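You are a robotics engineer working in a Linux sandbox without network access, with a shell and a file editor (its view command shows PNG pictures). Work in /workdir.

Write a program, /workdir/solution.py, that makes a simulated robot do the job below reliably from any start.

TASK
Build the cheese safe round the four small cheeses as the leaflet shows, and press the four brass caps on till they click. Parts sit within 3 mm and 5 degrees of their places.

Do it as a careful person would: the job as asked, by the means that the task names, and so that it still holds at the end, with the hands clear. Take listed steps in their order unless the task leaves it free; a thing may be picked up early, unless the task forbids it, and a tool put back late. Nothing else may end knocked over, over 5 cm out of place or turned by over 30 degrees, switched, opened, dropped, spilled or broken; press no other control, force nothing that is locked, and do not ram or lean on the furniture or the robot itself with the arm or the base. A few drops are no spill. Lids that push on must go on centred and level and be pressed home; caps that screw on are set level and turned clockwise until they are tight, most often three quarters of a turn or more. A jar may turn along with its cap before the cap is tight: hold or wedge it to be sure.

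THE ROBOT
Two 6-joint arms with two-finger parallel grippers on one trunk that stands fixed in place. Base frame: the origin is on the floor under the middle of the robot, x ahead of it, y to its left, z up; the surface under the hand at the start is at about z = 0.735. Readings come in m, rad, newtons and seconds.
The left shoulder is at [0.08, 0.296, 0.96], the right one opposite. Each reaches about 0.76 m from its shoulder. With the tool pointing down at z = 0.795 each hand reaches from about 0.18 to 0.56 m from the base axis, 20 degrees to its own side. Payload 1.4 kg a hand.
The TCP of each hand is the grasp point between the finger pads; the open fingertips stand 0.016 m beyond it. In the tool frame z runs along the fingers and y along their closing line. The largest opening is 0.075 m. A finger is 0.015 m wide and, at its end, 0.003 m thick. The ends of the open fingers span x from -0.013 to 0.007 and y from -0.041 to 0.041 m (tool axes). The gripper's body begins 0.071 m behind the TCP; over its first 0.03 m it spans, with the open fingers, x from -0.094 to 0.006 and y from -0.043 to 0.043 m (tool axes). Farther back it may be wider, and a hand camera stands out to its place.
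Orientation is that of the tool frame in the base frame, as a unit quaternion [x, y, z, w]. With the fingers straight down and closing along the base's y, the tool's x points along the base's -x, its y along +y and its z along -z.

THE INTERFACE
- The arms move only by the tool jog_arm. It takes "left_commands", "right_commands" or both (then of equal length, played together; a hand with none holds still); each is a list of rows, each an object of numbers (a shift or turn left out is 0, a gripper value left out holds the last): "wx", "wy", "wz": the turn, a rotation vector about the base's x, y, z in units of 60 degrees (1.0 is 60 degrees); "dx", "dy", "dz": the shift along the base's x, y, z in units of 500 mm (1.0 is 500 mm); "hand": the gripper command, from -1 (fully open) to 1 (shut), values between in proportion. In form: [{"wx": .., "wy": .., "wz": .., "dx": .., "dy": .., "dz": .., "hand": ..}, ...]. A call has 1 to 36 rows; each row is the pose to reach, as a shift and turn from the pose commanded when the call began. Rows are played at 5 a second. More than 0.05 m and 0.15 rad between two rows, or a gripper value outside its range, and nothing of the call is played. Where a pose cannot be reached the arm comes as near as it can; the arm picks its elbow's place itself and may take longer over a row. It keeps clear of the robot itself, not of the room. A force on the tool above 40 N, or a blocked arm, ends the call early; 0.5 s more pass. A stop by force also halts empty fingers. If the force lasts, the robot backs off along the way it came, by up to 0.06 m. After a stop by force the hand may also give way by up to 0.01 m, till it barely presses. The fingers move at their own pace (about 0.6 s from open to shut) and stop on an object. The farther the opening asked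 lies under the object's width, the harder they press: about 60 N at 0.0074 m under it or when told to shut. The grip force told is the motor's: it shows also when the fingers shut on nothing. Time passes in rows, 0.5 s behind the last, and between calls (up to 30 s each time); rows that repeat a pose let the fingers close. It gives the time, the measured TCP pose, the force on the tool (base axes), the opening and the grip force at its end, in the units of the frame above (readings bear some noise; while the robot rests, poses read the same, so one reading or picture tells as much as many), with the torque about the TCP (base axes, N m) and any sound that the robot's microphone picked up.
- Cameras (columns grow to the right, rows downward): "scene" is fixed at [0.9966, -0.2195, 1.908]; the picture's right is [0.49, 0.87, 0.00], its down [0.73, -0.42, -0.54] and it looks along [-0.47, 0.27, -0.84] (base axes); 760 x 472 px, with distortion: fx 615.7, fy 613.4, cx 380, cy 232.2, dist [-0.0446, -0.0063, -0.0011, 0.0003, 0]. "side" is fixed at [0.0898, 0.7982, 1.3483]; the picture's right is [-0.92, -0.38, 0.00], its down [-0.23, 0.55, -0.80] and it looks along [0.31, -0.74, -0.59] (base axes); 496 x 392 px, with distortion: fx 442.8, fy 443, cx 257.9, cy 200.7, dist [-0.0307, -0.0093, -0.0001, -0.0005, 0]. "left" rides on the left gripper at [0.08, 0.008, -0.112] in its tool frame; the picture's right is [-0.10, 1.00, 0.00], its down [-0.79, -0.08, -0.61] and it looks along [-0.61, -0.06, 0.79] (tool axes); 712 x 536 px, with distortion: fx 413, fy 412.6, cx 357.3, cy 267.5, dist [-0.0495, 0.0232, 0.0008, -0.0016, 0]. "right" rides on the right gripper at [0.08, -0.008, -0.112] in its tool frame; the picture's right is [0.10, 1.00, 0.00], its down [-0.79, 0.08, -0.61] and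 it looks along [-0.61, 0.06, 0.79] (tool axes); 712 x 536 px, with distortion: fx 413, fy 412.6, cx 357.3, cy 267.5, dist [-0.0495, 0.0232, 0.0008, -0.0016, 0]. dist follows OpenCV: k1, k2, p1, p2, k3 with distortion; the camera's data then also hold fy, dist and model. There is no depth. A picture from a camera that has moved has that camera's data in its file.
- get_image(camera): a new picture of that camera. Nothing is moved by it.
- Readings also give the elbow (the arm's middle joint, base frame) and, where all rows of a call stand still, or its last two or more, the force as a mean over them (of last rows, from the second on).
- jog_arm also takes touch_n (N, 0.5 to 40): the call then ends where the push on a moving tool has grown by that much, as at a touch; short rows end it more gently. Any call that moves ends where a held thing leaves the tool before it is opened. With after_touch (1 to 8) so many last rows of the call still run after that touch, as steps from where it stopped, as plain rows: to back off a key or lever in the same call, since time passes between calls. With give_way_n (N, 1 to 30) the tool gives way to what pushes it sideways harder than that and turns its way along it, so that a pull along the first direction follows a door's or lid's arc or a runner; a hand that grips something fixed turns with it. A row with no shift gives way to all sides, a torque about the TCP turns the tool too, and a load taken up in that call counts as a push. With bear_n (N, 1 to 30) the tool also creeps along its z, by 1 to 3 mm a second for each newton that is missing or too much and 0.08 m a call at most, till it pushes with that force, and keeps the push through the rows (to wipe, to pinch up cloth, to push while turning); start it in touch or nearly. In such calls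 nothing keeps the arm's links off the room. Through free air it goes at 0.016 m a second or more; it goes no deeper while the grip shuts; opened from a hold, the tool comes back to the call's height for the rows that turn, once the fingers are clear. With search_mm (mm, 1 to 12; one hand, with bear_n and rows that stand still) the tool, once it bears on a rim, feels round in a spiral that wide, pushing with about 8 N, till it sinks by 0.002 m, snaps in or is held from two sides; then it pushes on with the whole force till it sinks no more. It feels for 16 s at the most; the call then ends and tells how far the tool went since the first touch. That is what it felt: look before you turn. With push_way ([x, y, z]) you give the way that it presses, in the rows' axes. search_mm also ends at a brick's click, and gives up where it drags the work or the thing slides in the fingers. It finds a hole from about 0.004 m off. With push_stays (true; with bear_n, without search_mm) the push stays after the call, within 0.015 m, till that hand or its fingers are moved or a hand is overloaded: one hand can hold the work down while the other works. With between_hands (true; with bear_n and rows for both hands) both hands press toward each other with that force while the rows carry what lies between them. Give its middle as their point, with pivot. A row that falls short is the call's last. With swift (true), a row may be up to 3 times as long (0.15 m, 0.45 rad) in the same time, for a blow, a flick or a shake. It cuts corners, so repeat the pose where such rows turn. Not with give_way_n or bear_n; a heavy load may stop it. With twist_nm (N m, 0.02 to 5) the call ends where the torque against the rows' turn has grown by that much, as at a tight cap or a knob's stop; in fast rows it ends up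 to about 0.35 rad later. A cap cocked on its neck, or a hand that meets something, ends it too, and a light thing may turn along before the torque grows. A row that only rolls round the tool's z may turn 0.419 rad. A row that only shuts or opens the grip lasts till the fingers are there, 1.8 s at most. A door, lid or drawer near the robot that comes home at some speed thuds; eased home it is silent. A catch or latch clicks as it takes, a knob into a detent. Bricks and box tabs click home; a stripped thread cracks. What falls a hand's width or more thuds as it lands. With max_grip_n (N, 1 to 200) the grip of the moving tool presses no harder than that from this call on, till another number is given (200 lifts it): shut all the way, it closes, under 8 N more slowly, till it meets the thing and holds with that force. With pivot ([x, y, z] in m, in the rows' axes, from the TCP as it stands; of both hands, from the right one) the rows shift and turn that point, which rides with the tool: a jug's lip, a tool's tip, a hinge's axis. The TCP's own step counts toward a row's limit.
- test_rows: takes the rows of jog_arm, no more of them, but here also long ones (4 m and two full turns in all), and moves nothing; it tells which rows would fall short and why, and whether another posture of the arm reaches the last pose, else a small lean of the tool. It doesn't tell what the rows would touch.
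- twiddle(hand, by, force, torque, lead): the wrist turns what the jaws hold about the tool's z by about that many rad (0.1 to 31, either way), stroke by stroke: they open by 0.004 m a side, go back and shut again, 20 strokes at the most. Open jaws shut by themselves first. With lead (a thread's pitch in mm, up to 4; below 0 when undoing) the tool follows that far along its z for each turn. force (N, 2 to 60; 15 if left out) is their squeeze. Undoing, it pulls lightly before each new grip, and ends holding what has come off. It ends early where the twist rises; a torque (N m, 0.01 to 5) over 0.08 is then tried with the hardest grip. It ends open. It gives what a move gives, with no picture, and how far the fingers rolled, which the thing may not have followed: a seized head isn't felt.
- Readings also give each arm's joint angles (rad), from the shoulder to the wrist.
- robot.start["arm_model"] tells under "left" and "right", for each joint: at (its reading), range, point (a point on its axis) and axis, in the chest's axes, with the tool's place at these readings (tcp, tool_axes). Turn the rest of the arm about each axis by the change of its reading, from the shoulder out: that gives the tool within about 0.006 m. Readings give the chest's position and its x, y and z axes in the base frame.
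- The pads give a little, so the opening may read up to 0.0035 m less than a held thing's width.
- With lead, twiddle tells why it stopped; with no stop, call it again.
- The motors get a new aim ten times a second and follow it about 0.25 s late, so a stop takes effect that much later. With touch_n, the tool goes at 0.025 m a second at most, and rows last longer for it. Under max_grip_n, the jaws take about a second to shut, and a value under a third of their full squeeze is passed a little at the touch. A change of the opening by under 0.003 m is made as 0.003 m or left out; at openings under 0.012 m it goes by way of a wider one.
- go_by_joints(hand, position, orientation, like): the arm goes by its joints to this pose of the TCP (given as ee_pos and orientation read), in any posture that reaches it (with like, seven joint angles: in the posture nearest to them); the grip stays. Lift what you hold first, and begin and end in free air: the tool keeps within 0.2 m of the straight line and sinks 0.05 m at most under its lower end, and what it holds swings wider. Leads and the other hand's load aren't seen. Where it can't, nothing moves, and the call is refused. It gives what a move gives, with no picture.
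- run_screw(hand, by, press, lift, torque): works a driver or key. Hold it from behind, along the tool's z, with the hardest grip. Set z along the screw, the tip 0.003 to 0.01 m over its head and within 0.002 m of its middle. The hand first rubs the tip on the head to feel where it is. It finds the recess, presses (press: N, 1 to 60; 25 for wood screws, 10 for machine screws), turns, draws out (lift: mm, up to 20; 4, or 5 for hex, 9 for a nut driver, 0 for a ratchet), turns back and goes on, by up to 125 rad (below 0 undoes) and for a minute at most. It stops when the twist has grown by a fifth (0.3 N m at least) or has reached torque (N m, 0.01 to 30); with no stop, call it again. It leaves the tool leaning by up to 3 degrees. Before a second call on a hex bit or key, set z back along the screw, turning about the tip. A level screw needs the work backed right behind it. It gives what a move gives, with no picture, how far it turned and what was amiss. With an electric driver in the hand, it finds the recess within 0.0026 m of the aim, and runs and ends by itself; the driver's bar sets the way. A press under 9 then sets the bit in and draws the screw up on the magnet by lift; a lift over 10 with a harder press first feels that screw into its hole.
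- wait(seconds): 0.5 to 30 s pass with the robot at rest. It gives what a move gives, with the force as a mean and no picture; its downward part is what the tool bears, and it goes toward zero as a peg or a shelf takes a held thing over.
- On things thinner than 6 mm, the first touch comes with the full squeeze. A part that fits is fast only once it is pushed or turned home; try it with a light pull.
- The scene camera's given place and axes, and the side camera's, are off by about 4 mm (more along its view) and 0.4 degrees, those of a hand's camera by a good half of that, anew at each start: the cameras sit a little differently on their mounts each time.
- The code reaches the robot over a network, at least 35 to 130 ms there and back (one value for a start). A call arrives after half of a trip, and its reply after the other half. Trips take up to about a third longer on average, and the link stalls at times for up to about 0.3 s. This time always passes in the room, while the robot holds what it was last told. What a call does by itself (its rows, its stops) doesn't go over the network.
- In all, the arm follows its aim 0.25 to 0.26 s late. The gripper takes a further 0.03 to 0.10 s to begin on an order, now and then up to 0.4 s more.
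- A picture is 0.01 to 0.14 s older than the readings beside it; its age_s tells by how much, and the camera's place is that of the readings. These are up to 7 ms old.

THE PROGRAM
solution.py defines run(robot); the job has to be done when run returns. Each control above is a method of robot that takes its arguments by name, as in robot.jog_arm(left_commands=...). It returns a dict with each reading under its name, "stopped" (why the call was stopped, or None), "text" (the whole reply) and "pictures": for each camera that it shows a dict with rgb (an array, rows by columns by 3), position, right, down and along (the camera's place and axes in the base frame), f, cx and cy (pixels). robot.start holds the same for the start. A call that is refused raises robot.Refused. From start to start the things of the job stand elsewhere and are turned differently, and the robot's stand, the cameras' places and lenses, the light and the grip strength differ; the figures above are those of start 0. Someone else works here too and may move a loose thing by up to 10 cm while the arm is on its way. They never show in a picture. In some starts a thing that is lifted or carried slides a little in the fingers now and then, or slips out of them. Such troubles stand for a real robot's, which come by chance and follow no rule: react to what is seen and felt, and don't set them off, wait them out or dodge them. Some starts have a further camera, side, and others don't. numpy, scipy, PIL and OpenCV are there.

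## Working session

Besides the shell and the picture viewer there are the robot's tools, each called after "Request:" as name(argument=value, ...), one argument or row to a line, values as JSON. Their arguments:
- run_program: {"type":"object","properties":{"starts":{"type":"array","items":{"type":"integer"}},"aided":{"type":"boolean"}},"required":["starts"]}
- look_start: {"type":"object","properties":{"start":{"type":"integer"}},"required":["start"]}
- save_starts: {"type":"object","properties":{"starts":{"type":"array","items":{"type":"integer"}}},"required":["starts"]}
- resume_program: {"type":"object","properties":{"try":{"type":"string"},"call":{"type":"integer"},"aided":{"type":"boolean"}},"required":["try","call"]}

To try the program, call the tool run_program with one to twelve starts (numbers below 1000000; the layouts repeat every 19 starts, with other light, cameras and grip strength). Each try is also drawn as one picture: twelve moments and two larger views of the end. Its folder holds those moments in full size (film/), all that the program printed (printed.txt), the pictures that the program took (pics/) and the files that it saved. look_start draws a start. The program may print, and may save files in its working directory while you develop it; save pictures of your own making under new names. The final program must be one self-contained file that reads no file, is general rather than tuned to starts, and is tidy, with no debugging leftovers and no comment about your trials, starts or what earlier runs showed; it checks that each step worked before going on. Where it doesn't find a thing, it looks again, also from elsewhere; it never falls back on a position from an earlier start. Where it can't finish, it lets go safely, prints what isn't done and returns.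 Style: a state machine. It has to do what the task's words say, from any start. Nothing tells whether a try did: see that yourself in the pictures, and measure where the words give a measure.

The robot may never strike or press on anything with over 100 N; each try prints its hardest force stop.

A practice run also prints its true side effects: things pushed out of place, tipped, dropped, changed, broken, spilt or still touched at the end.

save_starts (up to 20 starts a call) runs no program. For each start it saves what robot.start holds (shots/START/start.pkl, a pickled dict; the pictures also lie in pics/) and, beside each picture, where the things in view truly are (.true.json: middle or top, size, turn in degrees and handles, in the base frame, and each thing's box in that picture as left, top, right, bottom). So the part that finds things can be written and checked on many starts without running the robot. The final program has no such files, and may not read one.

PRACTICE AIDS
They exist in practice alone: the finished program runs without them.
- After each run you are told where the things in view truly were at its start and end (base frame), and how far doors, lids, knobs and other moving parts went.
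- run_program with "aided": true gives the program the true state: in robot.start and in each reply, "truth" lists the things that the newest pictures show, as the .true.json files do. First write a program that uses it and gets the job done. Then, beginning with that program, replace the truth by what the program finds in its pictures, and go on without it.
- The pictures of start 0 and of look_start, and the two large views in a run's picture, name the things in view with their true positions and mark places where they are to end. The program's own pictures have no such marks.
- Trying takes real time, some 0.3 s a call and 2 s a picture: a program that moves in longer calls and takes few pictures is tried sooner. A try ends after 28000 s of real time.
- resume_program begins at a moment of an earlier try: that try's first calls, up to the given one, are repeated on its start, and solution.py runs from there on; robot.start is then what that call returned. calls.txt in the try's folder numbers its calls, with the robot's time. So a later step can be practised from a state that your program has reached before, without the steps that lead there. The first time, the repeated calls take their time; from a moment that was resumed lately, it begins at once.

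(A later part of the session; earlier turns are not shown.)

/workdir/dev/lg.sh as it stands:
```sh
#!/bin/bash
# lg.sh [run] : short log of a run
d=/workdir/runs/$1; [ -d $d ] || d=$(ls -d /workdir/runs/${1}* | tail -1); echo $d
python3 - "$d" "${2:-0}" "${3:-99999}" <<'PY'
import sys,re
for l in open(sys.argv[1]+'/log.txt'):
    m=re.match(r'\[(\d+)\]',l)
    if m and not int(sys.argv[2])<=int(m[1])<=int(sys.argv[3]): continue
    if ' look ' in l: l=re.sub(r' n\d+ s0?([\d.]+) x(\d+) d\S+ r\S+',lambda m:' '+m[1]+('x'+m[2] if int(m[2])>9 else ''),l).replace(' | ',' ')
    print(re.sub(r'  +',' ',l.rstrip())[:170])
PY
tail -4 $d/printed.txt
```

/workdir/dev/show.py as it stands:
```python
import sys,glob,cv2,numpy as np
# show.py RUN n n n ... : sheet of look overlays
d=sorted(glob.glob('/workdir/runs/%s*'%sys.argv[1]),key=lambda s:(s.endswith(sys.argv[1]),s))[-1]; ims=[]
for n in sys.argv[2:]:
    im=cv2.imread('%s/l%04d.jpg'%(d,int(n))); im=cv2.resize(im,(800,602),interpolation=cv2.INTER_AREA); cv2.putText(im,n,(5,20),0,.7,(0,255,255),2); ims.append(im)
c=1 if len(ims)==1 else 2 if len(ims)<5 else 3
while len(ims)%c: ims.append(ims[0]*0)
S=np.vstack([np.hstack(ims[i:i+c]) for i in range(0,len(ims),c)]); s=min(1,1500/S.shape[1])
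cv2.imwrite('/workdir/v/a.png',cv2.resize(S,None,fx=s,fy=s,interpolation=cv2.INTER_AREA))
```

```bash
cd /workdir; cat src/60_arm.py
```

```text
# ---------------------------------------------------------------- moving an arm

class Trouble(Exception):
    """A step did not go as it should."""


class NoWay(Trouble):
    """A move could not be planned; nothing has moved."""


DOWN = np.diag([-1.0, 1.0, -1.0])
STIFFNESS = np.array([80.0, 80, 80, 10, 10, 10])        # N m per rad
LOADS = {"roof": 2.8, "rack": 0.9, "panel": 0.8, "cheese": 0.55, "post": 0.55, "cap": 0.3}      # N
SHAKE = np.array([0.6, 1.2, -1.2, 1, 1, 1]) * DEG
DRAG = np.array([0.1, 0.15]) * DEG      # how far shoulder and elbow trail as they lift, for each N m that they bear


def tool_pose(p, head=0.0, tilt=0.0):
    """The tool at p, its back towards the heading head, and its fingers tilted that way from straight down."""
    return pose(rz(head) @ ry(-tilt) @ DOWN, p)


def shares(A, B, way, turn):
    """Equal steps from one pose to another, none longer than a way and a turn."""
    count = int(max(np.array(apart(A, B)) / (way, turn))) + 1
    return np.arange(1, count + 1) / count


class Arm(Chain):
    def __init__(self, cell, side):
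        self.cell, self.side, self.held = cell, side, None
        self.claims = []            # postures that the other arm has to leave free
        self.signs = np.array([1, 1, 1, 1, 1, 1]) if side == "right" else np.array([-1, 1, 1, 1, -1, -1])
        super().__init__(cell.belief, side, self.joint_reading(cell.robot.start))
        self.read(cell.robot.start)
        self.lose_aim()
        self.trim = np.array([0, -0.08, -0.14, 0.11, 0, 0]) * DEG

    def joint_reading(self, reply):
        return (np.array(reply[self.side + "_joint angles"])[[0, 1, 3, 4, 5, 6]] - [0, 0, 0, 0, np.pi / 2, 0]) * self.signs

    def read(self, reply, asked=None):
        """Takes in a reply; joint angles and tool pose are noisy each in its way, so both are used."""
        q = self.joint_reading(reply)
        F = self.unfold(self.drawn, q)
        told = pose(Rotation.from_quat(reply[self.side + "_orientation"]).as_matrix(), reply[self.side + "_ee_pos"])
        J = np.array([adjoint(inv(F[-1]) @ F[j])[:, 3 + JOINT_AXES[j]] for j in range(6)]).T
        noise = spread(0.15, 0.045) / (0.04 * DEG) ** 2
        self.advance(q + J.T @ np.linalg.solve(J @ J.T + noise, pose_step(inv(F[-1]) @ told)), asked)
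        self.opening, self.squeeze = reply[self.side + "_opening"], reply[self.side + "_grasp_force"]
        self.force = np.array(reply.get(self.side + "_mean force") or reply[self.side + "_wrist_force"])

    def lose_aim(self):
        """The aim is where the tool should be, and the pose sent differs from it by what the load takes.
        At the start and after a stop, both are only guessed."""
        self.aim = self.sent = self.reported(self.q)
        self.aim_known = False

    def bearing(self, T):
        """The command under which the soft joints hold the tool at T, with its load."""
        if not self.held:
            return T
        q = self.joints_for_reported(T)
        middle = apply(self.frames(q)[-1] @ self.held.local, self.held.shape.middle)
        return self.reported(self.pushing(q, middle, LOADS[self.held.kind] * UP))

    def play(self, aims, opening=None, **options):
        """Sends reported tool poses as rows and lets the arm come to rest."""
        poses = [self.bearing(T) for T in aims]
        poses = [between(A, B, share) for A, B in zip([self.sent] + poses, poses) for share in shares(A, B, 0.049, 0.148)] + poses[-1:] * 2
        for first in range(0, len(poses), 36):
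            part = poses[first:first + 36]
            steps = [np.r_[(T - self.sent)[:3, 3] / 0.5, rotvec(T[:3, :3] @ self.sent[:3, :3].T) / (60 * DEG)] for T in part]
            rows = [dict(zip(("dx", "dy", "dz", "wx", "wy", "wz"), map(float, s))) for s in steps]
            for row in rows if opening is not None else ():
                row["hand"] = float(np.clip(1 - 2 * opening / WIDEST, -1, 1))
            reply = self.cell.call("jog_arm", **{self.side + "_commands": rows}, **options)
            stopped = reply["stopped"] or next((f"{key}: {reply[key]}" for key in reply if "out of reach" in key), None)
            self.aim, self.sent = aims[-1], part[-1]
            self.read(reply, None if stopped else self.joints_for_reported(np.array(part)))
            if stopped:
                self.lose_aim()
                raise Trouble(stopped)

    def set_aim(self):
        """In free air: makes the commanded pose a known one again, if the robot lets it."""
        T = self.reported(self.q)
        with contextlib.suppress(Trouble):
            self.read(self.cell.call("go_by_joints", hand=self.side, position=T[:3, 3].tolist(),
                                     orientation=Rotation.from_matrix(T[:3, :3]).as_quat().tolist()))
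            self.aim, self.sent, self.aim_known = T, T, True

    def grip(self, opening, force=200):
        self.play([self.aim], opening, max_grip_n=force)

    # -- room to move

    def balls(self, F, opening, held=True):
        """Hand, arm and load as balls, for link frames F."""
        parts = [placed(F[-1], hand_balls(round(opening / MM))), self.limb_balls(F)]
        if held and self.held:
            parts.append(placed(F[-1] @ self.held.local, self.held.shape.balls))
        return np.concatenate(parts, -2)

    @staticmethod
    def limb_balls(F):
        return np.concatenate([placed(F[k], balls) for k, balls in LIMB_BALLS], -2)

    @staticmethod
    def fist(F, opening):
        """A few large balls round the hand and its camera."""
        tip = opening / MM / 2
        return placed(F[-1], np.array([(-4, tip, 0, 18), (-4, -tip, 0, 18), (-25, 0, -40, 45), (-44, 30, -70, 52), (-44, -30, -70, 52),
                                       (-44, 0, -130, 42), (30, 0, -118, 25), (85, 0, -119, 32)]) * MM)

    def bulk(self, F, opening):
        """A few large balls round the arm, to keep the two arms apart."""
        parts = [self.fist(F, opening), self.limb_balls(F)]
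        if self.held:
            parts.append(placed(F[-1] @ self.held.local, self.held.shape.balls[::9] + (0, 0, 0, 0.01)))
        return np.concatenate(parts, -2)

    def room(self, q, opening=None, held=True, ignore=(), far=0.04):
        """The least gap to everything else, for each row of joint readings."""
        F, opening, other = self.frames(q), self.opening if opening is None else opening, self.other
        balls = self.balls(F, opening, held)
        gap = clearance(balls, self.cell.obstacles(ignore), far)
        gap = np.minimum(gap, (balls[..., 2] - balls[..., 3] - self.cell.floor(balls)).min(1))
        if other not in ignore:
            mine, others = self.bulk(F, opening), other.bulk(other.frames(np.array([other.q, *other.claims])), other.opening).reshape(-1, 4)
            apart_by = np.linalg.norm(mine[:, :, None, :3] - others[:, :3], axis=-1) - mine[..., 3:] - others[:, 3]
            gap = np.minimum(gap, apart_by.min((1, 2)) - 0.008)
        return np.minimum(gap, self.room_to_self(self.fist(F, opening)))

    def room_to_self(self, balls):
        """Keeps the hand off the trunk, the shelf that the arms stand on, and its own shoulder."""
        P = balls[..., :3]
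        shelf = np.linalg.norm(np.maximum(P[..., ::2] - (0.163, 0.86), 0), axis=-1)
        shoulder = np.linalg.norm(P - self.root, axis=-1) - 0.09
        return (np.minimum(np.minimum(shelf, shoulder), P[..., 0] - 0.115) - balls[..., 3]).min(1)

    # -- paths

    def stride(self, a, b):
        """About how far the hand goes between two postures."""
        return (np.abs(a - b) * [0.5, 0.5, 0.4, 0.25, 0.2, 0.12]).sum(-1)

    def ways_out(self, q, margin):
        """From a tight spot: ways up, back along the fingers or aside, each as far as needed to gain room."""
        T, gap, steps = self.frames(q)[-1], self.room(q[None])[0], np.arange(1, 15)[:, None] * 0.012
        directions = [UP, unit(UP - T[:3, 2]), -T[:3, 2]] + [unit((np.cos(a), np.sin(a), 0.4)) for a in np.arange(8) * np.pi / 4]
        lines = list(self.joints_for(moved(T, steps * np.array(directions)[:, None]), 2)[0]) if gap < margin else []
        ways = [(gap, [q])]
        for line in lines and [lines[0], self.nodded(q, np.zeros(3), -steps), *lines[1:]]:
            gaps = self.room(line)
            good = np.cumprod((self.spare(line) > min(0.02, self.spare(q) - 0.01)) & (gaps > gap - 0.003)) > 0
            if good.any():
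                last = np.argmax(np.minimum(gaps[good], margin + 0.004))
                ways.append((gaps[last], [q, *line[:last + 1]]))
            if len(ways) > 3 and max(gap for gap, _ in ways) > 0.012:
                break
        enough = min(max(gap for gap, _ in ways) - 0.004, 0.01)
        return [way for gap, way in ways if gap > enough]

    def path_to(self, goal, margin):
        """A path, as legs of postures, that keeps the margin or nearly as much as its ends have; or None."""
        if self.room(goal[None])[0] < -0.003:
            return None
        exits = [self.ways_out(q, margin) for q in (self.q, goal)]
        mouths = np.array([way[-1] for ways in exits for way in ways])
        spots, gaps = self.frames(mouths)[-1][:, :3, 3], self.room(mouths)

        def free(q):
            away = np.linalg.norm(self.frames(q)[-1][:, None, :3, 3] - spots, axis=-1)
            need = gaps - 0.002 + 0.25 * np.maximum(away - 0.01, 0) + np.clip(0.5 * (away - 0.02), 0, np.maximum(-gaps, 0))
            return self.room(q) > np.minimum(need.min(1), margin)

        def joined(a, b):
            line = np.linspace(a, b, int(self.stride(a, b) / 0.015) + 3)[1:-1]
            return free(line[len(line) // 8::max(1, len(line) // 4)]).all() and free(line).all()

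        def legs(out, corners, back):
            return [leg for leg in (out[1:], *([q] for q in corners), [back[-1]], back[-2::-1]) if leg]

        for out, back in itertools.product(*exits):
            if joined(out[-1], back[-1]):
                return legs(out, [], back)
        trees = [[(way, [way[-1]]) for way in ways] for ways in exits]
        for width in (0.15, 0.25, 0.35, 0.5, 0.5, 0.7):
            share = self.cell.rng.uniform(-0.1, 1.1, (150, 1))
            via = self.q + share * (goal - self.q) + self.cell.rng.normal(size=(150, 6)) * width * [0.6, 1, 1, 1, 0.6, 0.6]
            via = np.clip(via, LOWEST + (0.1, 0.1, 0.42, 0.1, 0.25, 0.1), HIGHEST - (0.1, 0.1, 0.1, 0.1, 0.25, 0.1))
            via = via[free(via)]
            for q in via[np.argsort(self.stride(via, self.q) + self.stride(via, goal))][:20]:
                links = []
                for tree, ways in zip(trees, exits):
                    near = tree[:len(ways)] + sorted(tree[len(ways):], key=lambda node: self.stride(node[1][-1], q))[:2]
                    links.append(next((node for node in near if joined(node[1][-1], q)), None))
                    if links[-1]:
                        tree.append((links[-1][0], links[-1][1] + [q]))
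                if all(links):
                    (out, ahead), (back, behind) = links
                    return legs(out, ahead[1:] + [q] + behind[:0:-1], back)
        return None

    def rest(self, insist=True):
        """Gets out of the other arm's way and out of the cameras' sight. If that one bars the way, it goes first."""
        s = 1 if self.side == "left" else -1
        goal = self.joints_for(tool_pose((0.29, 0.46 * s, 1.06), 0.6 * s, 0.2))[0]
        try:
            if self.stride(self.q, goal) > 0.03:
                self.travel(goal, False)
        except NoWay:
            if not insist or self.other.claims:
                raise
            self.other.rest(False)
            self.travel(goal, False)

    def travel(self, goal, first=True):
        """Goes round everything to a posture, aiming high for the joints' drag. If it comes first, the other arm makes way."""
        if not self.aim_known and self.room(self.q[None])[0] > 0.012:
            self.set_aim()
        way, first = np.linspace(self.q, goal, 12), first and not self.other.held
        if first and (self.room(way) < np.minimum(self.room(way, ignore=[self.other]), 0.035)).any():
            self.other.rest()
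        legs = self.path_to(goal, 0.022)
        if not legs and first:
            self.other.rest()
        legs = legs or self.path_to(goal, 0.014)
        if not legs:
            raise NoWay("no free path")
        start, aims = self.joints_for_reported(self.aim), []
        for leg in legs:
            for corner in leg:
                T = self.reported(np.linspace(start, corner, 12))
                steps = np.array([apart(A, B) for A, B in zip(T, T[1:])]).max(0) * 11
                rows = int(1.35 * max(steps[0] / 0.044, steps[1] / 0.135, np.abs(corner - start).max() / 0.17)) + 1 + (len(leg) == 1)
                t = np.linspace(0, 1, rows + 1)[1:, None]
                aims += list(start + (corner - start) * (0.3 * t + 0.7 * t * t * (3 - 2 * t)))
                start = corner
            aims += aims[-1:]
        aims = np.array(aims)
        aims[:-1, 1:3] -= DRAG * self.strain(aims[:-1])[:, :2]
        self.play(list(self.reported(aims)))

    # -- fine moves

    def steer(self, *corners, step=0.015):
        """Commands one posture after the other, in rows of at most this step."""
        start, aims = self.joints_for_reported(self.aim), []
        for corner in corners:
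            way, turn = apart(self.reported(start), self.reported(corner))
            rows = int(max(way / step, turn / (6 * step))) + 1
            aims += list(self.reported(np.linspace(start, corner, rows + 1)[1:]))
            start = corner
        self.play(aims)

    def line(self, T, step=0.015):
        """Takes the tool straight to a true pose."""
        start = self.frames(self.joints_for_reported(self.aim))[-1]
        way, turn = apart(start, T)
        rows = int(max(way / step, turn / (5 * step))) + 1
        q, spare = self.joints_for(np.array([between(start, T, (k + 1) / rows) for k in range(rows)]))
        if spare.min() < min(-0.08, spare[0] - 0.01) or spare[-1] < -0.12:
            raise NoWay("out of reach")
        self.steer(*q, step=0.022)

    def withdraw(self, way):
        """Takes the hand straight up. If the arm is too short for that, an empty hand backs along its fingers, or the shoulder lifts."""
        T, step = self.T, 0.008 if self.held else 0.015
        for direction in (UP,) if self.held else (UP, unit(UP - T[:3, 2]), -T[:3, 2]):
            with contextlib.suppress(NoWay):
                return self.line(moved(T, way * direction), step)
        return self.steer(self.nodded(self.q, np.zeros(3), -way), step=step)

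    def levers(self, q, point):
        """How a point that rides with the tool (given in the room) moves with each joint."""
        F = self.frames(q)
        return np.array([np.cross(F[j][:3, JOINT_AXES[j]], point - F[j][:3, 3]) for j in range(6)]).T

    def pushing(self, q, point, force):
        """The command under which the soft joints, held at q, push with this force at a point."""
        return q + self.levers(q, point).T @ force / STIFFNESS

    def above(self, T, height):
        """The posture for a tool pose raised by some height. Where the arm is too short for that, the shoulder does the rest."""
        heights = np.linspace(height, 0, 8)
        q, spare = self.joints_for(moved(T, heights[:, None] * UP))
        if spare.max() <= 0:
            raise NoWay("out of reach")
        k = np.argmax(spare > min(0.1, 0.7 * spare.max()))
        return self.nodded(q[k], np.zeros(3), heights[k] - height)

    def settle(self, T, point, within, tries=4, shake=1.0):
        """Brings the tool to T, judged sideways at a point in its axes. A fading shake frees the joints of friction."""
        goal = self.joints_for(T)[0]
        for _ in range(tries):
            self.steer(*[goal + self.trim + a * shake * SHAKE for a in (0.6, -0.5, 0.4, -0.3, 0.2, 0)], step=0.03)
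            self.trim = np.clip(self.trim + 0.3 * (goal - self.q), -0.4 * DEG, 0.4 * DEG)
            miss = apply(self.T, point) - apply(T, point)
            if np.linalg.norm(miss[:2]) < within:
                break
        return miss

    def jiggle(self, q, shake):
        """Commands a posture and shakes about it, so that the joints and a load in touch don't stick."""
        self.steer(q, *[q + a * shake * SHAKE for a in (1, -1, 1, -1, 0)], step=0.0055)

    def nodded(self, q, point, drop):
        """The posture in which the shoulder alone has taken a point of the tool's axes lower by drop.
        The other joints stay stuck in their friction, so this move keeps to its line."""
        lever = self.levers(q, apply(self.frames(q)[-1], point))[2, 1]
        return q + np.eye(6)[1] * -drop / lever
```

```bash
cd /workdir; cat src/30_camera.py src/40_fit.py src/20_solids.py
```

```text
# ---------------------------------------------------------------- pictures

class Picture:
    """One picture with its lens, and the cue maps in which the parts' edges are sought."""

    def __init__(self, camera, data):
        self.camera = camera
        self.rgb = np.asarray(data["rgb"], np.float32)
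        self.focal = np.array([data["f"], data.get("fy", data["f"])])
        self.centre = np.array([data["cx"], data["cy"]]) - 0.5
        self.dist = np.asarray(data.get("dist", np.zeros(5)), float)
        self.size = np.array(self.rgb.shape[1::-1])
        u, _, v = np.linalg.svd(np.array([data["right"], data["down"], data["along"]]).T)
        self.given = pose(u @ v, data["position"])
        self.maps = {}

    def project(self, P):
        xy = P[..., :2] / np.maximum(P[..., 2:], 1e-3)
        x, y = xy[..., 0], xy[..., 1]
        k1, k2, p1, p2 = self.dist[:4]
        r = np.minimum(x * x + y * y, 1.6)
        gain = 1 + r * (k1 + k2 * r)
        bent = np.stack([x * gain + 2 * p1 * x * y + p2 * (r + 2 * x * x),
                         y * gain + 2 * p2 * x * y + p1 * (r + 2 * y * y)], -1)
        return bent * self.focal + self.centre

    def rays(self, uv):
        K = np.array([[self.focal[0], 0, self.centre[0]], [0, self.focal[1], self.centre[1]], [0, 0, 1]])
        xy = cv2.undistortPoints(np.asarray(uv, float).reshape(-1, 1, 2), K, self.dist).reshape(-1, 2)
        return np.c_[xy, np.ones(len(xy))]

    def shows(self, P, border=4):
        uv = self.project(P)
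        return (P[..., 2] > 0.02) & np.all((uv > border) & (uv < self.size - 1 - border), -1)

    def cues(self, blur):
        """Maps in which a part stands out by about one from what is round it."""
        if blur not in self.maps:
            if blur == 0:
                r, g, b = cv2.split(np.log(cv2.GaussianBlur(self.rgb, (0, 0), 0.7) + 12))
                light, green, brass = (r + g + b) / 3, (g - r) / 0.3, (0.3 * r + 0.7 * g - b) / 0.35
                self.maps[0] = np.stack([b / 0.45, green, light / 0.25, brass, -light / 0.5, light / 0.2, green, brass])
            else:
                self.maps[blur] = np.stack([cv2.GaussianBlur(m, (0, 0), blur) for m in self.cues(0)])
        return self.maps[blur]

    def tints(self):
        """Maps, from 0 to 1, of how well each pixel has the kit's colours."""
        def above(x, width):
            return np.clip(0.5 + x / width, 0, 1)

        def blurred(image, width):
            return cv2.GaussianBlur(image, (0, 0), width)

        r, g, b = cv2.split(np.log(blurred(self.rgb, 0.7) + 12))
        red, yellow, light = r - g, g - b, (r + g + b) / 3
        grain = blurred(np.abs(light - blurred(light, 2)), 2.5)
        return np.stack([above(0.17 - red, 0.1) * above(red + 0.1, 0.08) * above(0.33 - yellow, 0.14) * above(light - 4.85, 0.5),
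                         above(-0.1 - red, 0.1) * above(yellow + 0.03, 0.1),
                         above(yellow - 0.72, 0.3) * above(0.58 - red, 0.2),
                         above(4.4 - light, 0.5) * above(red - 0.15, 0.2),
                         above(grain - 0.06, 0.08) * blurred(above(yellow - 0.25, 0.2) * above(0.35 - red, 0.1), 2)])


def pick(image, uv):
    uv = uv.astype(np.float32)
    return cv2.remap(image, uv[..., 0], uv[..., 1], cv2.INTER_LINEAR, borderMode=cv2.BORDER_REPLICATE)


def contrast(maps, cue, inside, outside):
    """How well the cue maps step down from the inside points to the outside ones; edges run along axis 1."""
    step = np.zeros(inside.shape[:2], np.float32)
    for c in np.unique(cue):
        own = cue == c
        d = pick(maps[c], inside[:, own]) - pick(maps[c], outside[:, own])
        if c == SHINY:
            d = np.maximum(d, 0.6 * (pick(maps[LIGHT], inside[:, own]) - pick(maps[LIGHT], outside[:, own])))
        step[:, own] = np.abs(d) * 0.7 if c == ANY else d
    return np.clip(step, -0.4, 1)


# ---------------------------------------------------------------- fitting a shape to a picture

class Outline:
    """Edge samples of a shape at a pose T in the camera's axes, as they fall in the picture."""

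    def __init__(self, picture, edges, T):
        self.edges, self.cue = edges, edges[:, CUE].astype(int)
        P = apply(T, edges[:, AT])
        self.uv = picture.project(P)
        along = unit(picture.project(P + 1e-4 * edges[:, ALONG] @ T[:3, :3].T) - self.uv)
        normal = np.c_[-along[:, 1], along[:, 0]]
        inward = picture.project(P + 1e-4 * edges[:, INWARD] @ T[:3, :3].T) - self.uv
        self.normal = normal * np.where((normal * inward).sum(1) < 0, -1, 1)[:, None]
        n = self.normal * picture.focal / P[:, 2:]
        pull = np.c_[n, -(n * P[:, :2]).sum(1) / P[:, 2]] @ T[:3, :3]
        self.slope = np.c_[pull, np.cross(edges[:, AT], pull)]      # pixels along the normal per change of pose

    def weigh(self, root):
        """For a doubt of root times its transpose: how each sample moves with it, and how much each should count.
        The few samples that alone fix some direction count for more."""
        slope = self.slope @ root
        say = (slope @ np.linalg.inv(slope.T @ slope + np.eye(6) * len(slope) * 0.05) * slope).sum(1) + 1e-9
        return slope, 0.4 / len(say) + 0.6 * say / say.sum()


def search_pose(picture, edges, T, root, rng):
    """Coarse to fine random search for the pose, among those that the doubt allows, whose edges show best."""
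    edges = edges[::max(1, len(edges) // 130)]
    outline = Outline(picture, edges, T)
    slope, weight = outline.weigh(root)
    gram = slope.T @ (slope * weight[:, None])
    reach = np.sqrt(np.trace(gram))
    if reach < 1.2:
        return T
    levels = [w for w in (12, 8, 5, 3, 2, 1.5) if w <= max(1.5, 0.6 * reach)]
    z = np.vstack([np.zeros((1, 6)), rng.normal(size=(int(np.clip(120 * reach, 300, 1800)), 6)) * 1.25])
    for width in levels + [1.5]:
        d = z @ root.T
        R = T[:3, :3] @ Rotation.from_rotvec(d[:, 3:]).as_matrix()
        P = edges[:, AT] @ R.transpose(0, 2, 1) + apply(T, d[:, :3])[:, None]
        uv = picture.project(P.astype(np.float32))
        step = contrast(picture.cues(width / 2 if width > 2 else 0), outline.cue,
                        uv + outline.normal * width, uv - outline.normal * width)
        step[np.any((uv < 1) | (uv > picture.size - 2), -1)] = 0.15
        order = np.argsort(0.006 * (z ** 2).sum(1) - step @ weight)
        best = z[order[:24]]
        jitter = np.linalg.cholesky(np.linalg.inv(gram * (3.0 / width) ** 2 + np.eye(6) * 3))
        z = np.vstack([best, np.repeat(best, 18, 0) + rng.normal(size=(24 * 18, 6)) @ jitter.T])
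    return T @ step_pose(root @ best[0])


def find_edges(picture, outline, reach):
    """For each sample: the distance to the likeliest edge along its normal, and how clear that edge is."""
    s = np.arange(-np.ceil(reach) - 2, np.ceil(reach) + 2.1, 0.5)
    path = outline.uv + s[:, None, None] * outline.normal
    beside = np.c_[-outline.normal[:, 1], outline.normal[:, 0]]
    colour = sum(pick(picture.rgb, path + beside * k) for k in (-1.0, 0.0, 1.0)) / 3
    change = np.linalg.norm(colour[3:] + colour[2:-1] - colour[1:-2] - colour[:-3], axis=2) / 2
    middle, s = (path[1:-2] + path[2:-1]) / 2, (s[1:-2] + s[2:-1]) / 2
    clear = contrast(picture.cues(0), outline.cue, middle + 1.5 * outline.normal, middle - 1.5 * outline.normal)
    clear = np.maximum(clear, np.minimum(change / 25, 0.7 * (outline.cue == ANY) + 0.45 * (outline.cue >= GLOSSY)))
    peak = np.zeros(change.shape, bool)
    peak[1:-1] = (change[1:-1] >= change[2:]) & (change[1:-1] > change[:-2]) & (change[1:-1] > 3)
    merit = peak * clear * np.sqrt(np.minimum(change, 30)) * np.exp(-(s[:, None] / reach) ** 2)
    k, i = np.clip(merit.argmax(0), 1, len(s) - 2), np.arange(len(outline.uv))
    a, b, c = change[k - 1, i], change[k, i], change[k + 1, i]
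    offset = s[k] + 0.5 * np.clip(0.5 * (a - c) / np.minimum(a - 2 * b + c, -1e-6), -1, 1)
    return offset, np.where(merit[k, i] > 0, np.clip((clear[k, i] - 0.1) / 0.5, 0, 1), 0)


class Fit:
    """What a picture tells of a pose: information and evidence about its change from the expected one."""

    def __init__(self, picture, visible, expected, cov, rng, rough=0.0):
        self.T, self.share, self.count, self.surprise = expected, 0.0, 0, 0.0
        edges = visible(expected)
        if len(edges) < 8:
            return
        root = np.linalg.cholesky(cov + np.eye(6) * 1e-14)
        T = search_pose(picture, edges, expected, root, rng)
        prior, glare = np.linalg.inv(cov + np.eye(6) * 1e-14), 0.0
        blur = np.hypot(1, rough * picture.focal[0] / np.linalg.norm(T[:3, 3]))
        for turn, reach in enumerate(np.array([2, 1, 0.5, 0]) + 1.5 * blur):
            if turn < 2:
                edges = visible(T)
                if len(edges) < 8:
                    return
            outline = Outline(picture, edges, T)
            offset, clear = find_edges(picture, outline, reach)
            now = pose_step(inv(expected) @ T)
            wanted = offset + outline.slope @ now
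            for _ in range(4):
                weight = clear / (1 + ((wanted - outline.slope @ now - glare) / (0.4 * reach)) ** 2) ** 2
                weight /= (0.35 * blur) ** 2 * (3 + weight.sum() / 25)       # neighbouring samples share their errors
                common = weight / (weight.sum() + (0.3 * blur) ** -2)        # all edges may show a little too far out or in
                pull = (outline.slope - common @ outline.slope) * weight[:, None]
                self.information, self.evidence = pull.T @ outline.slope, pull.T @ wanted
                now = np.linalg.solve(prior + self.information, self.evidence)
                glare = common @ (wanted - outline.slope @ now)
            T = expected @ step_pose(now)
        self.T, self.edges = T, edges
        self.miss, self.glare = wanted - outline.slope @ now - glare, glare
        self.found = (clear > 0.3) & (np.abs(self.miss) < blur)
        self.count, self.share = len(edges), self.found @ outline.weigh(root)[1]
        self.surprise, self.misfit = now @ prior @ now, np.where(self.found, np.abs(self.miss) / blur, 1).mean()


# ---------------------------------------------------------------- solids and edges

class Solid:
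    """A convex body, kept as its corners and the planes of its faces."""

    def __init__(self, corners):
        self.corners = np.asarray(corners, float)
        planes = np.unique(np.round(ConvexHull(self.corners).equations, 6), axis=0)
        self.normals, self.offsets = planes[:, :3], planes[:, 3]
        self.middle = (self.corners.min(0) + self.corners.max(0)) / 2
        self.radius = np.linalg.norm(self.corners - self.middle, axis=1).max()

    def gap(self, P):
        """How far points lie outside (never more than truly); negative inside."""
        return (P @ self.normals.T + self.offsets).max(-1)

    def hides(self, eye, P, margin):
        """Which points have this body, grown by margin, between them and the eye."""
        start = self.normals @ eye + self.offsets - margin
        rate = (P - eye) @ self.normals.T
        t = -start / np.where(np.abs(rate) < 1e-12, 1e-12, rate)
        enter = np.where(rate < 0, t, 0).max(1)
        return enter < np.minimum(np.where(rate >= 0, t, 1).min(1), 1)


def box(x, y, z):
    """A block from three ranges in mm; a single number is a half width about zero."""
    ranges = [(-v, v) if np.isscalar(v) else v for v in (x, y, z)]
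    return Solid(np.array(list(itertools.product(*ranges))) * MM)


def drum(*rings, at=(0, 0), sides=12):
    """A turned body from (radius, height) pairs in mm."""
    a = np.arange(sides) * 2 * np.pi / sides
    return Solid(np.array([(at[0] + r * np.cos(t), at[1] + r * np.sin(t), z) for r, z in rings for t in a]) * MM)


# An edge sample is one row: its place, the edge's direction, the way into the face that it bounds,
# that face's normal (zero for an outline that is seen from all round) and the cue that it shows in.
AT, ALONG, INWARD, FACING, CUE = slice(0, 3), slice(3, 6), slice(6, 9), slice(9, 12), 12
WHITE, GREEN, LIGHT, BRASS, DARK, ANY, GLOSSY, SHINY = range(8)     # the last two: green and brass that glare may wash out


def samples(P, along, inward, facing, cue):
    P = np.atleast_2d(P)
    parts = [np.broadcast_to(v, P.shape) for v in (P, unit(along), unit(inward), facing)]
    return np.c_[np.hstack(parts), np.full(len(P), cue)]


def line(a, b, inward, facing, cue, pitch=5.0):
    """Samples along a straight edge, given in mm."""
    a, b = np.array(a, float), np.array(b, float)
    length = np.linalg.norm(b - a)
    end = min(0.25, 2.0 / length)
    t = np.linspace(end, 1 - end, max(2, int(length / pitch)))[:, None]
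    return samples((a + (b - a) * t) * MM, b - a, inward, facing, cue)


CORNERS = np.array([(1, 1), (-1, 1), (-1, -1), (1, -1)])


def oblong(half_x, half_y, z, cue, at=(0, 0), hole=False, pitch=5.0):
    """Samples round a level rectangle that faces up, or round a hole in such a face."""
    K = np.c_[CORNERS * (half_x, half_y) + at, np.full(4, z)]
    return np.vstack([line(a, b, np.cross(UP, b - a) * (-1 if hole else 1), UP, cue, pitch)
                      for a, b in zip(K, np.roll(K, -1, 0))])


def circle(radius, z, cue, at=(0, 0), hole=False, count=16, facing=UP):
    a = (np.arange(count) + 0.5) * 2 * np.pi / count
    out = np.c_[np.cos(a), np.sin(a), 0 * a]
    return samples((out * radius + (*at, z)) * MM, np.cross(UP, out), out if hole else -out, facing, cue)



def rim(solid, eye, cue, pitch=4.0):
    """Samples along the outline that a convex body shows to an eye."""
    view = unit(solid.middle - eye)
    across = unit(np.cross(view, np.eye(3)[np.abs(view).argmin()]))
    rays = solid.corners - eye
    flat = rays @ np.c_[across, np.cross(view, across)] / np.maximum(rays @ view, 1e-3)[:, None]
    K = solid.corners[cv2.convexHull((flat * 1000).astype(np.float32), returnPoints=False).ravel()]
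    sides = np.roll(K, -1, 0) - K
    ends = np.r_[0, np.cumsum(np.linalg.norm(sides, axis=1))]
    s = np.linspace(0, ends[-1], max(36, int(ends[-1] / (pitch * MM))), endpoint=False) + 0.7 * MM
    k = np.minimum(np.searchsorted(ends, s, side="right") - 1, len(K) - 1)
    P = K[k] + unit(sides[k]) * (s - ends[k])[:, None]
    return samples(P, sides[k], solid.middle - P, (0, 0, 0), cue)


class Shape:
    """A part's look: solids that take up room and hide things, fixed edges, and bodies seen by their outline.
    An edge shows in green only where none of the painted solids lies behind it."""

    def __init__(self, solids, edges=(), rims=(), rough=0.0, painted=()):
        self.solids, self.rims, self.rough, self.painted = solids, rims, rough * MM, painted
        self.edges = np.vstack([np.zeros((0, 13)), *edges])
        corners = np.vstack([s.corners for s in solids])
        self.low, self.high = corners.min(0), corners.max(0)
        self.middle, self.radius = (self.low + self.high) / 2, np.linalg.norm(self.high - self.low) / 2

    def hides(self, eye, P, margin):
        return np.any([s.hides(eye, P, margin) for s in self.solids], 0)

    def seen_from(self, eye):
        """The edges that an eye, given in the part's axes, could see if nothing else were there."""
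        facing = self.edges[:, FACING]
        front = ((unit(eye - self.edges[:, AT]) * facing).sum(1) > 0.12) | ~facing.any(1)

        def backed(E, solids):
            behind = eye + (E[:, AT] - 0.5 * MM * E[:, INWARD] - eye) * 3
            return np.any([np.zeros(len(E), bool)] + [s.hides(eye, behind, 0) for s in solids], 0)

        E = np.vstack([self.edges[front]] + [rim(solid, eye, cue) for solid, cue in self.rims])
        E[backed(E, self.painted), CUE] = ANY
        return E[~self.hides(eye, E[:, AT], -0.3 * MM)]

    def gap(self, P, far):
        """How far points lie outside; beyond far, a rough answer is enough."""
        gap = np.linalg.norm(np.maximum(np.maximum(self.low - P, P - self.high), 0), axis=-1)
        near = gap < far
        if near.any():
            exact = np.min([s.gap(P[near]) for s in self.solids], 0)
            gap[near] = np.where(gap[near] > 0, np.maximum(gap[near], exact), exact)
        return gap

    def balls(self):
        """Points all over its surface, as balls of no size."""
        grids = [np.linspace(a, b, int((b - a) / 0.012) + 2) for a, b in zip(self.low, self.high)]
        P = np.array(list(itertools.product(*grids)))
        gap = self.gap(P, 1)
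        P = np.vstack([P[(gap < 1e-4) & (gap > -0.006)]] + [s.corners[::1 + len(s.corners) // 24] for s in self.solids])
        return np.c_[P, np.zeros(len(P))]


def placed(T, balls):
    P = apply(T, balls[:, :3])
    return np.concatenate([P, np.broadcast_to(balls[:, 3:], P.shape[:-1] + (1,))], -1)


def clearance(balls, obstacles, far=0.04):
    """For each set of balls, the least gap to the (pose, shape) obstacles, told up to far."""
    P, radius = balls[..., :3], balls[..., 3]
    low, high = (P - radius[..., None]).min(1), (P + radius[..., None]).max(1)
    least = np.full(len(balls), far)
    for T, shape in obstacles:
        middle, half = apply(T, shape.middle), np.abs(T[:3, :3]) @ (shape.high - shape.low) / 2 + far
        near = np.all((low < middle + half) & (high > middle - half), 1)
        if near.any():
            gap = shape.gap(apply(inv(T), P[near]), far + radius[near]) - radius[near]
            least[near] = np.minimum(least[near], gap.min(1))
    return least


def hidden(blockers, P, margin=1.5 * MM):
    """Which points, given in a camera's axes, lie behind a blocker; each comes with the camera's pose in its axes."""
    out = np.zeros(len(P), bool)
    rays, ranges = unit(P), np.linalg.norm(P, axis=1)
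    for T, shape in blockers:
        middle = apply(inv(T), shape.middle)
        nearest = rays * np.clip(rays @ middle, 0, ranges)[:, None]
        near = ~out & (np.linalg.norm(nearest - middle, axis=1) < shape.radius + margin)
        if near.any():
            short = P[near] - rays[near] * 2.5 * margin
            out[near] = shape.hides(T[:3, 3], apply(T, short), margin if shape.hides(T[:3, 3], T[None, :3, 3], margin)[0] == 0 else 0)
    return out
```

```bash
cd /workdir; f(){ dev/lg.sh $1 $2 $3 | grep -v " look \|== " | cut -c1-150 | head -n -4; }; f 038_start64 325 420; f 038_start64 520 720 | grep -v "offset"
```

```text
/workdir/runs/038_start64
[327] offset [ 2.69 -5.72 129.4 -1.93 -4.93 -0.32] ERR -0.5 -1.9 -0.3 yaw -0.2 tilt 5.3/5.0
[328] offset [ 1.32 -4.74 129.1 -1.34 -4.64 -0.64] ERR -1.6 -1.5 -0.6 yaw -0.6 tilt 4.8/5.0
[328] miss [-1.07 -2.43 -0.02] 14.0
[332] offset [ 3.21 -1.88 118.56 -0.38 -5.62 0.1 ] ERR -0.7 -2.5 -1.2 yaw 0.1 tilt 5.6/6.0
[333] offset [ 3.21 -1.88 118.55 -0.39 -5.62 0.06] ERR -0.7 -2.5 -1.2 yaw 0.1 tilt 5.6/6.0
[333] miss [ 1.66 -1.66 -0. ] 2.3
[338] offset [ 2.22 -0.56 120.9 -0.5 -5.3 0.17] ERR -0.4 -2.1 -0.8 yaw 0.2 tilt 5.3/6.0
[339] offset [ 2.22 -0.56 120.9 -0.51 -5.29 0.15] ERR -0.4 -2.1 -0.8 yaw 0.2 tilt 5.3/6.0
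[339] miss [ 0.47 -0.09 -0.01] 5.0
[340] nod [ 1.07 0.66 -2.63] [ 1.11 -0.03 0.69]
[341] jiggle 98.63334392462042 [-2.89 -1.29 -1.24]
[346] offset [ 0.54 0.21 108.62 -0.66 -5.2 0.26] ERR -0.1 -2.3 -0.1 yaw -0.7 tilt 5.2/5.0
[347] offset [ 0.54 0.41 108.78 -0.68 -5.21 0.25] ERR -0.1 -2.1 0.1 yaw -0.7 tilt 5.3/5.0
[347] miss [ 1.71 1.26 -0.01] 4.5
[350] offset [ -0.69 -0.84 112.09 -0.57 -5.45 0.08] ERR -0.5 -2.5 -0.7 yaw 0.1 tilt 5.5/6.0
[351] offset [ -0.67 -0.77 112.14 -0.55 -5.45 0.07] ERR -0.5 -2.4 -0.6 yaw 0.1 tilt 5.5/6.0
[351] miss [ 0.28 0.3 -0.01] 8.2
[352] nod [ 0.9 -0.37 -1.01] [-1.44 -0.9 0.22]
[353] jiggle 108.18330601506867 [-5.73 -2.03 -0.3 ]
[353] TROUBLE the panel rests on a post
[354] reconsider Place [0.55 0.12 0.77] 0 0.008
[356] offset [ -2.58 0.31 142.23 0.46 0.28 -0.26] ERR 0.9 -6.2 -1.3 yaw -0.3 tilt 0.5/1.0
[359] offset [ -1.08 0.27 140.43 0.36 -0.08 -0.11] ERR 1.1 -5.1 -5.1 yaw -0.1 tilt 0.4/1.0
[360] offset [ -1.86 0.23 140.45 0.34 -0.09 0.07] ERR 0.3 -5.1 -5.1 yaw 0.1 tilt 0.3/1.0
[360] doubt 2.9967513129743746
[362] offset [ -1.12 0.27 140.43 0.35 -0.2 -0.02] ERR 1.0 -5.1 -5.1 yaw -0.0 tilt 0.4/1.0
[363] offset [ -1.12 0.29 140.47 0.34 -0.23 -0.01] ERR 0.9 -5.1 -5.0 yaw -0.0 tilt 0.4/1.0
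[363] doubt 0.31584953598184234
[369] offset [ 3.14 -3.09 124.67 -1.38 -5.51 0.16] ERR -1.7 -2.8 -3.1 yaw -0.8 tilt 5.7/6.0
[370] offset [ 3.14 -3.08 124.68 -1.38 -5.52 0.16] ERR -1.7 -2.7 -3.1 yaw -0.8 tilt 5.7/6.0
[370] miss [ 1.2 -2.24 -0.01] 8.6
[372] offset [ 1.62 -0.45 119.33 -0.43 -5.2 -0. ] ERR -1.0 -3.1 -2.4 yaw 0.0 tilt 5.2/6.0
[373] offset [ 1.62 -0.45 119.34 -0.44 -5.2 -0. ] ERR -1.0 -3.1 -2.4 yaw 0.0 tilt 5.2/6.0
[373] miss [-0.05 0.01 -0.01] 3.6
[374] nod [-0.38 2.33 -1.99] [-5.09 -2.13 -1.14]
[375] jiggle 100.19098063152774 [-3.6 -1.85 -1.03]
[380] offset [ -0.27 -0.68 110.73 -0.65 -5.45 0.09] ERR -1.1 -2.2 -3.0 yaw -0.9 tilt 5.5/6.0
[381] offset [ -0.26 -0.68 110.74 -0.65 -5.45 0.09] ERR -1.1 -2.2 -3.0 yaw -0.9 tilt 5.5/6.0
[381] miss [ 0.77 0.25 -0.01] 6.8
[382] nod [ 1.23 1.67 -3.19] [-0.54 -0.63 0.19]
[383] jiggle 106.20796364337457 [-1. -0.91 0.26]
[384] level [ 5.81 -4.17 103.62 -1.69 -1.62 0.87] [3.85 0.87 1.76]
[386] press [ 23.91 -20.12 91.75 -8.43 -8.46 5.03] [-3.49 -4.97 8.71]
[388] offset [ 1.84 -7.55 115.16 -2.21 -3.13 0.34] ERR -1.6 -3.4 -3.5 yaw -0.6 tilt 3.8/4.0
[389] offset [ 1.9 -6.93 116.17 -2.2 -3.03 0.31] ERR -1.5 -2.8 -2.4 yaw -0.6 tilt 3.7/4.0
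[389] TROUBLE the panel did not go down
[391] reconsider Place [0.55 0.12 0.77] 0 0.008
[393] offset [ -3.16 -1.35 140.76 -0.04 0.44 0.07] ERR 2.3 -12.5 9.3 yaw 0.1 tilt 0.4/1.0
[396] offset [ -0.16 -3.55 144.19 -0.5 -0.27 0.18] ERR 1.7 -11.1 2.7 yaw -0.8 tilt 0.6/2.0
[397] offset [ 0.63 -3.39 144.36 -0.45 -0.74 0.25] ERR 2.1 -11.0 2.9 yaw -0.8 tilt 0.9/2.0
[397] doubt 2.9011241358314193
[399] offset [ -1.31 6.06 140.34 -0.84 -1.25 0.28] ERR -0.3 -1.2 -1.2 yaw -0.7 tilt 1.5/2.0
[400] offset [ 7.83 6.22 141.7 -0.29 -4.47 6.71] ERR 5.7 -1.8 0.0 yaw 5.7 tilt 4.5/2.0
[400] doubt 5.3542842403646596
[402] offset [ 7.82 6.22 141.66 -0.29 -4.48 6.71] ERR 5.7 -1.8 1.0 yaw 5.7 tilt 4.5/2.0
[403] offset [ 7.8 0.61 141.42 0.06 -4.44 1.52] ERR 5.7 -7.5 0.8 yaw 0.5 tilt 4.4/2.0
[403] doubt 4.360318585506943
[408] offset [ -1.02 -2.46 129.95 -1.28 -2.61 -0.22] ERR -1.1 -2.3 -0.6 yaw 0.8 tilt 2.9/3.0
[409] offset [ -1.03 -2.44 129.97 -1.29 -2.61 -0.22] ERR -1.1 -2.3 -0.6 yaw 0.8 tilt 2.9/3.0
[409] miss [-3.67 -0.2 0. ] 17.1
[409] TROUBLE the panel is caught on something
[411] reconsider Place [0.55 0.12 0.77] 0 0.008
[413] offset [ -1.52 -3.71 146.69 -0.44 -0.88 -0.18] ERR 3.8 -10.5 11.2 yaw 0.8 tilt 1.0/0.0
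[416] offset [ 0.52 -3.25 146.71 -0.64 -0.65 0.24] ERR 4.0 -11.7 5.2 yaw 0.2 tilt 0.9/1.0
[417] offset [ 0.28 -3.28 146.68 -0.62 -0.61 0.21] ERR 3.8 -11.8 5.2 yaw 0.2 tilt 0.9/1.0
[417] doubt 2.491867536911286
[419] offset [ 0.26 -3.28 146.68 -0.63 -0.61 0.2 ] ERR 3.8 -11.8 5.2 yaw 0.2 tilt 0.9/1.0
[420] offset [ 0.27 -3.31 146.7 -0.61 -0.7 0.16] ERR 3.7 -11.8 5.2 yaw 0.2 tilt 0.9/1.0
[420] doubt 2.2232222889892266
/workdir/runs/038_start64
[521] grasp miss [-0.2 0.66 -0.2 ] opening 11.0 57.5
[523] in hand [-0.07 0.23 -0.11 -0.12 -0.17 -0.03]
[523] reconsider Place [0.49 0.04 0.76] 0 0.0
[529] doubt 0.468824440479853
[532] doubt 0.29971625988351686
[539] miss [-1.19 -0.93 -0.02] 8.6
[542] miss [-0.21 -1.03 -0.02] 7.6
[543] nod [ 1.94 -1.17 0.13] [-1.92 1.22 1.64]
[544] jiggle 110.10719536852281 [-1.26 0.7 1.11]
[544] TROUBLE the panel rests on a post
[545] reconsider Place [0.49 0.04 0.76] 0 0.0
[551] doubt 0.37342394811606494
[557] miss [ 1.15 0.25 -0.02] 4.8
[560] miss [ 0.45 0.23 -0.02] 4.7
[561] nod [-0.33 0.63 -3.85] [-0.69 0.57 -0.16]
[562] jiggle 100.45211396765505 [-1.62 1.06 -0.9 ]
[566] miss [ 0.35 -0.03 -0.01] 5.1
[567] nod [ 0.34 0.69 -3.19] [ 1.44 -0.97 0.74]
[568] jiggle 99.36833602829724 [-3.27 2.27 -1.75]
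[569] level [ 0.64 0.17 90.85 -0.01 -0.19 0.09] [ 0.12 -0.05 -0.43]
[571] press [-2.13 1.96 10.43 0.19 -0.25 -0.01] [-3.28 1.66 5.78]
[582] TROUBLE the panel sits askew
[583] move panel right 1.6 [0.48 0.04 0.77] Place tilt 40 40 [0.49 0.04 0.76] [ 0. 0. 107.] 0.0
[587] reach True True 0.3 0.0
[591] grasp miss [0.03 0.2 2.01] opening 11.0 57.9
[593] in hand [ 0.6 -0. 1.55 -0.22 -0.3 -0.1 ]
[593] reconsider Place [0.49 0.04 0.76] 0 0.0
[599] doubt 0.8378153374805907
[602] doubt 0.6197955692444701
[605] doubt 1.118398353309575
[612] miss [-5.4 -4.47 -0. ] 3.6
[615] miss [ 0.52 0.03 -0.01] 4.5
[616] nod [ 0.35 0.14 -1.84] [ 0.26 -0.17 0.9 ]
[617] jiggle 107.78756030045339 [-0.78 -0.87 0.4 ]
[617] TROUBLE the panel rests on a post
[619] reconsider Place [0.49 0.04 0.76] 0 0.0
[625] doubt 0.6139677210096802
[628] doubt 0.3654868719503181
[635] miss [-1.04 -0.58 -0. ] 8.7
[639] miss [ 3.15 -2.82 -0. ] 3.2
[641] TROUBLE stopped in row 5 (right hand): the force on the tool passed its limit at 40 N (the readings are from after the stop); the commanded pose
[644] reconsider Place [0.49 0.04 0.76] 0 0.0
[650] doubt 1.2130795460874992
[653] doubt 0.850401373663004
[656] doubt 0.3800935746274757
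[663] miss [ 2.09 1.22 -0. ] 5.0
[669] miss [-9.83 0.74 0.01] 13.4
[675] miss [ 9.64 2.08 -0. ] 1.2
[681] miss [-1.01 -1.41 -0. ] 5.0
[687] miss [ 1.23 -0.24 -0. ] 5.4
[688] nod [ 0.62 -0.09 -4.81] [-2.26 -3.21 -1.44]
[691] miss [ 1.34 -1.6 -0. ] 2.2
[694] miss [ 0.45 0.25 -0. ] 3.5
[695] nod [ 0.92 0.87 -0.45] [-1.4 -0.8 -0.55]
[696] jiggle 99.62466536372392 [-2.26 -2.9 -1.88]
[697] level [ 0.43 -0.5 89.73 -0.12 -0.04 0.12] [ 0.18 -0.2 -0.74]
[699] press [-5.01 -1.64 8.99 -0.47 0.42 0.47] [-2.19 -0.69 6.89]
[710] TROUBLE the panel sits askew
[711] move panel left 1.9 [0.48 0.05 0.77] Place tilt 40 41 [0.49 0.04 0.76] [ 20. 0. 107.] 0.0
[715] reach True True 0.1 0.0
[720] grasp miss [-0.68 -0.09 -0.45] opening 11.0 58.1
```

```bash
cd /workdir; dev/lg.sh 038_start64 300 333 | grep -v "== " | cut -c1-150 | head -n -4; python3 dev/show.py 038_start64 332 333 359 362 396 399
```

```text
/workdir/runs/038_start64
[300] look left 0.5s base0 .71 post3 .71 base0 .71 base0 .78 base0 .80 post3 .68 post3 .84
[300] offset [-0.05 -2.74 -1.78 -0.02 0.06 0.81] ERR 0.5 -3.3 -0.8 yaw -0.2 tilt 0.1/0.0
[300] move panel right 4.8 [0.34 0.34 0.74] Place tilt 70 70 [0.55 0.12 0.76] [-20. 0. 107.] 0.008
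[304] look right 0.2s panel0 .67 panel0 .67 panel0 .59 panel0 .78
[304] reach True True 0.0 0.0
[306] look right 0.1s panel0 .86 !panel1 .61
[310] grasp miss [-1.61 0.58 -1.38] opening 11.1 58.2
[312] look right 0.1s panel0 .95 panel1 .77
[312] in hand [-2.08 -0.29 -0.99 0.41 -0.25 0.1 ]
[312] reconsider Place [0.55 0.12 0.76] 0 0.008
[314] look right 0.0s panel0 .87
[314] offset [ 3.55 -0.94 154.45 -1.37 -0.67 0.42] ERR 3.0 -9.6 6.9 yaw -0.6 tilt 1.5/1.0
[317] look left 0.4s base0 .72x11 panel0 .36 panel2 .74x25 !panel1 .60 panel0 .36 panel0 .67x21 panel0 .68x19 panel0 .73
[317] offset [ -0.15 1.82 136.23 0.44 0.24 0.56] ERR 0.3 -5.6 -8.3 yaw -0.4 tilt 0.5/1.0
[318] look right 0.1s panel0 .68 panel0 .68 panel0 .86
[318] offset [ 2.55 0.91 136.7 -0.06 -1.09 0.75] ERR 1.7 -6.0 -7.8 yaw -0.2 tilt 1.1/1.0
[318] doubt 3.2229505250133377
[320] look left 0.5s base0 .76 panel0 .42 rack0 .71 !panel1 .61x11 panel0 .57 panel0 .62 panel0 .57 panel0 .57
[320] offset [ 1.72 2.09 141.28 0.18 -0.59 0.96] ERR 1.4 -5.1 -3.2 yaw -0.0 tilt 0.6/1.0
[321] look right 0.1s panel0 .93
[321] offset [ 1.72 2.09 141.29 0.16 -0.59 0.95] ERR 1.4 -5.0 -3.2 yaw -0.1 tilt 0.6/1.0
[321] doubt 0.36027561582547685
[327] look left 0.4s base0 .75 panel0 .39x15 rack0 .71 !panel1 .36 panel0 .39x15 panel0 .74x12 panel0 .58 panel0 .62
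[327] offset [ 2.69 -5.72 129.4 -1.93 -4.93 -0.32] ERR -0.5 -1.9 -0.3 yaw -0.2 tilt 5.3/5.0
[328] look right 0.1s panel0 .70 panel0 .73 panel0 .96
[328] offset [ 1.32 -4.74 129.1 -1.34 -4.64 -0.64] ERR -1.6 -1.5 -0.6 yaw -0.6 tilt 4.8/5.0
[328] miss [-1.07 -2.43 -0.02] 14.0
[332] look left 0.3s base0 .70 panel0 .74 rack0 .66 !panel1 .11 base0 .70 base0 .83
[332] offset [ 3.21 -1.88 118.56 -0.38 -5.62 0.1 ] ERR -0.7 -2.5 -1.2 yaw 0.1 tilt 5.6/6.0
[333] look right 0.1s panel0 .95
[333] offset [ 3.21 -1.88 118.55 -0.39 -5.62 0.06] ERR -0.7 -2.5 -1.2 yaw 0.1 tilt 5.6/6.0
[333] miss [ 1.66 -1.66 -0. ] 2.3
```

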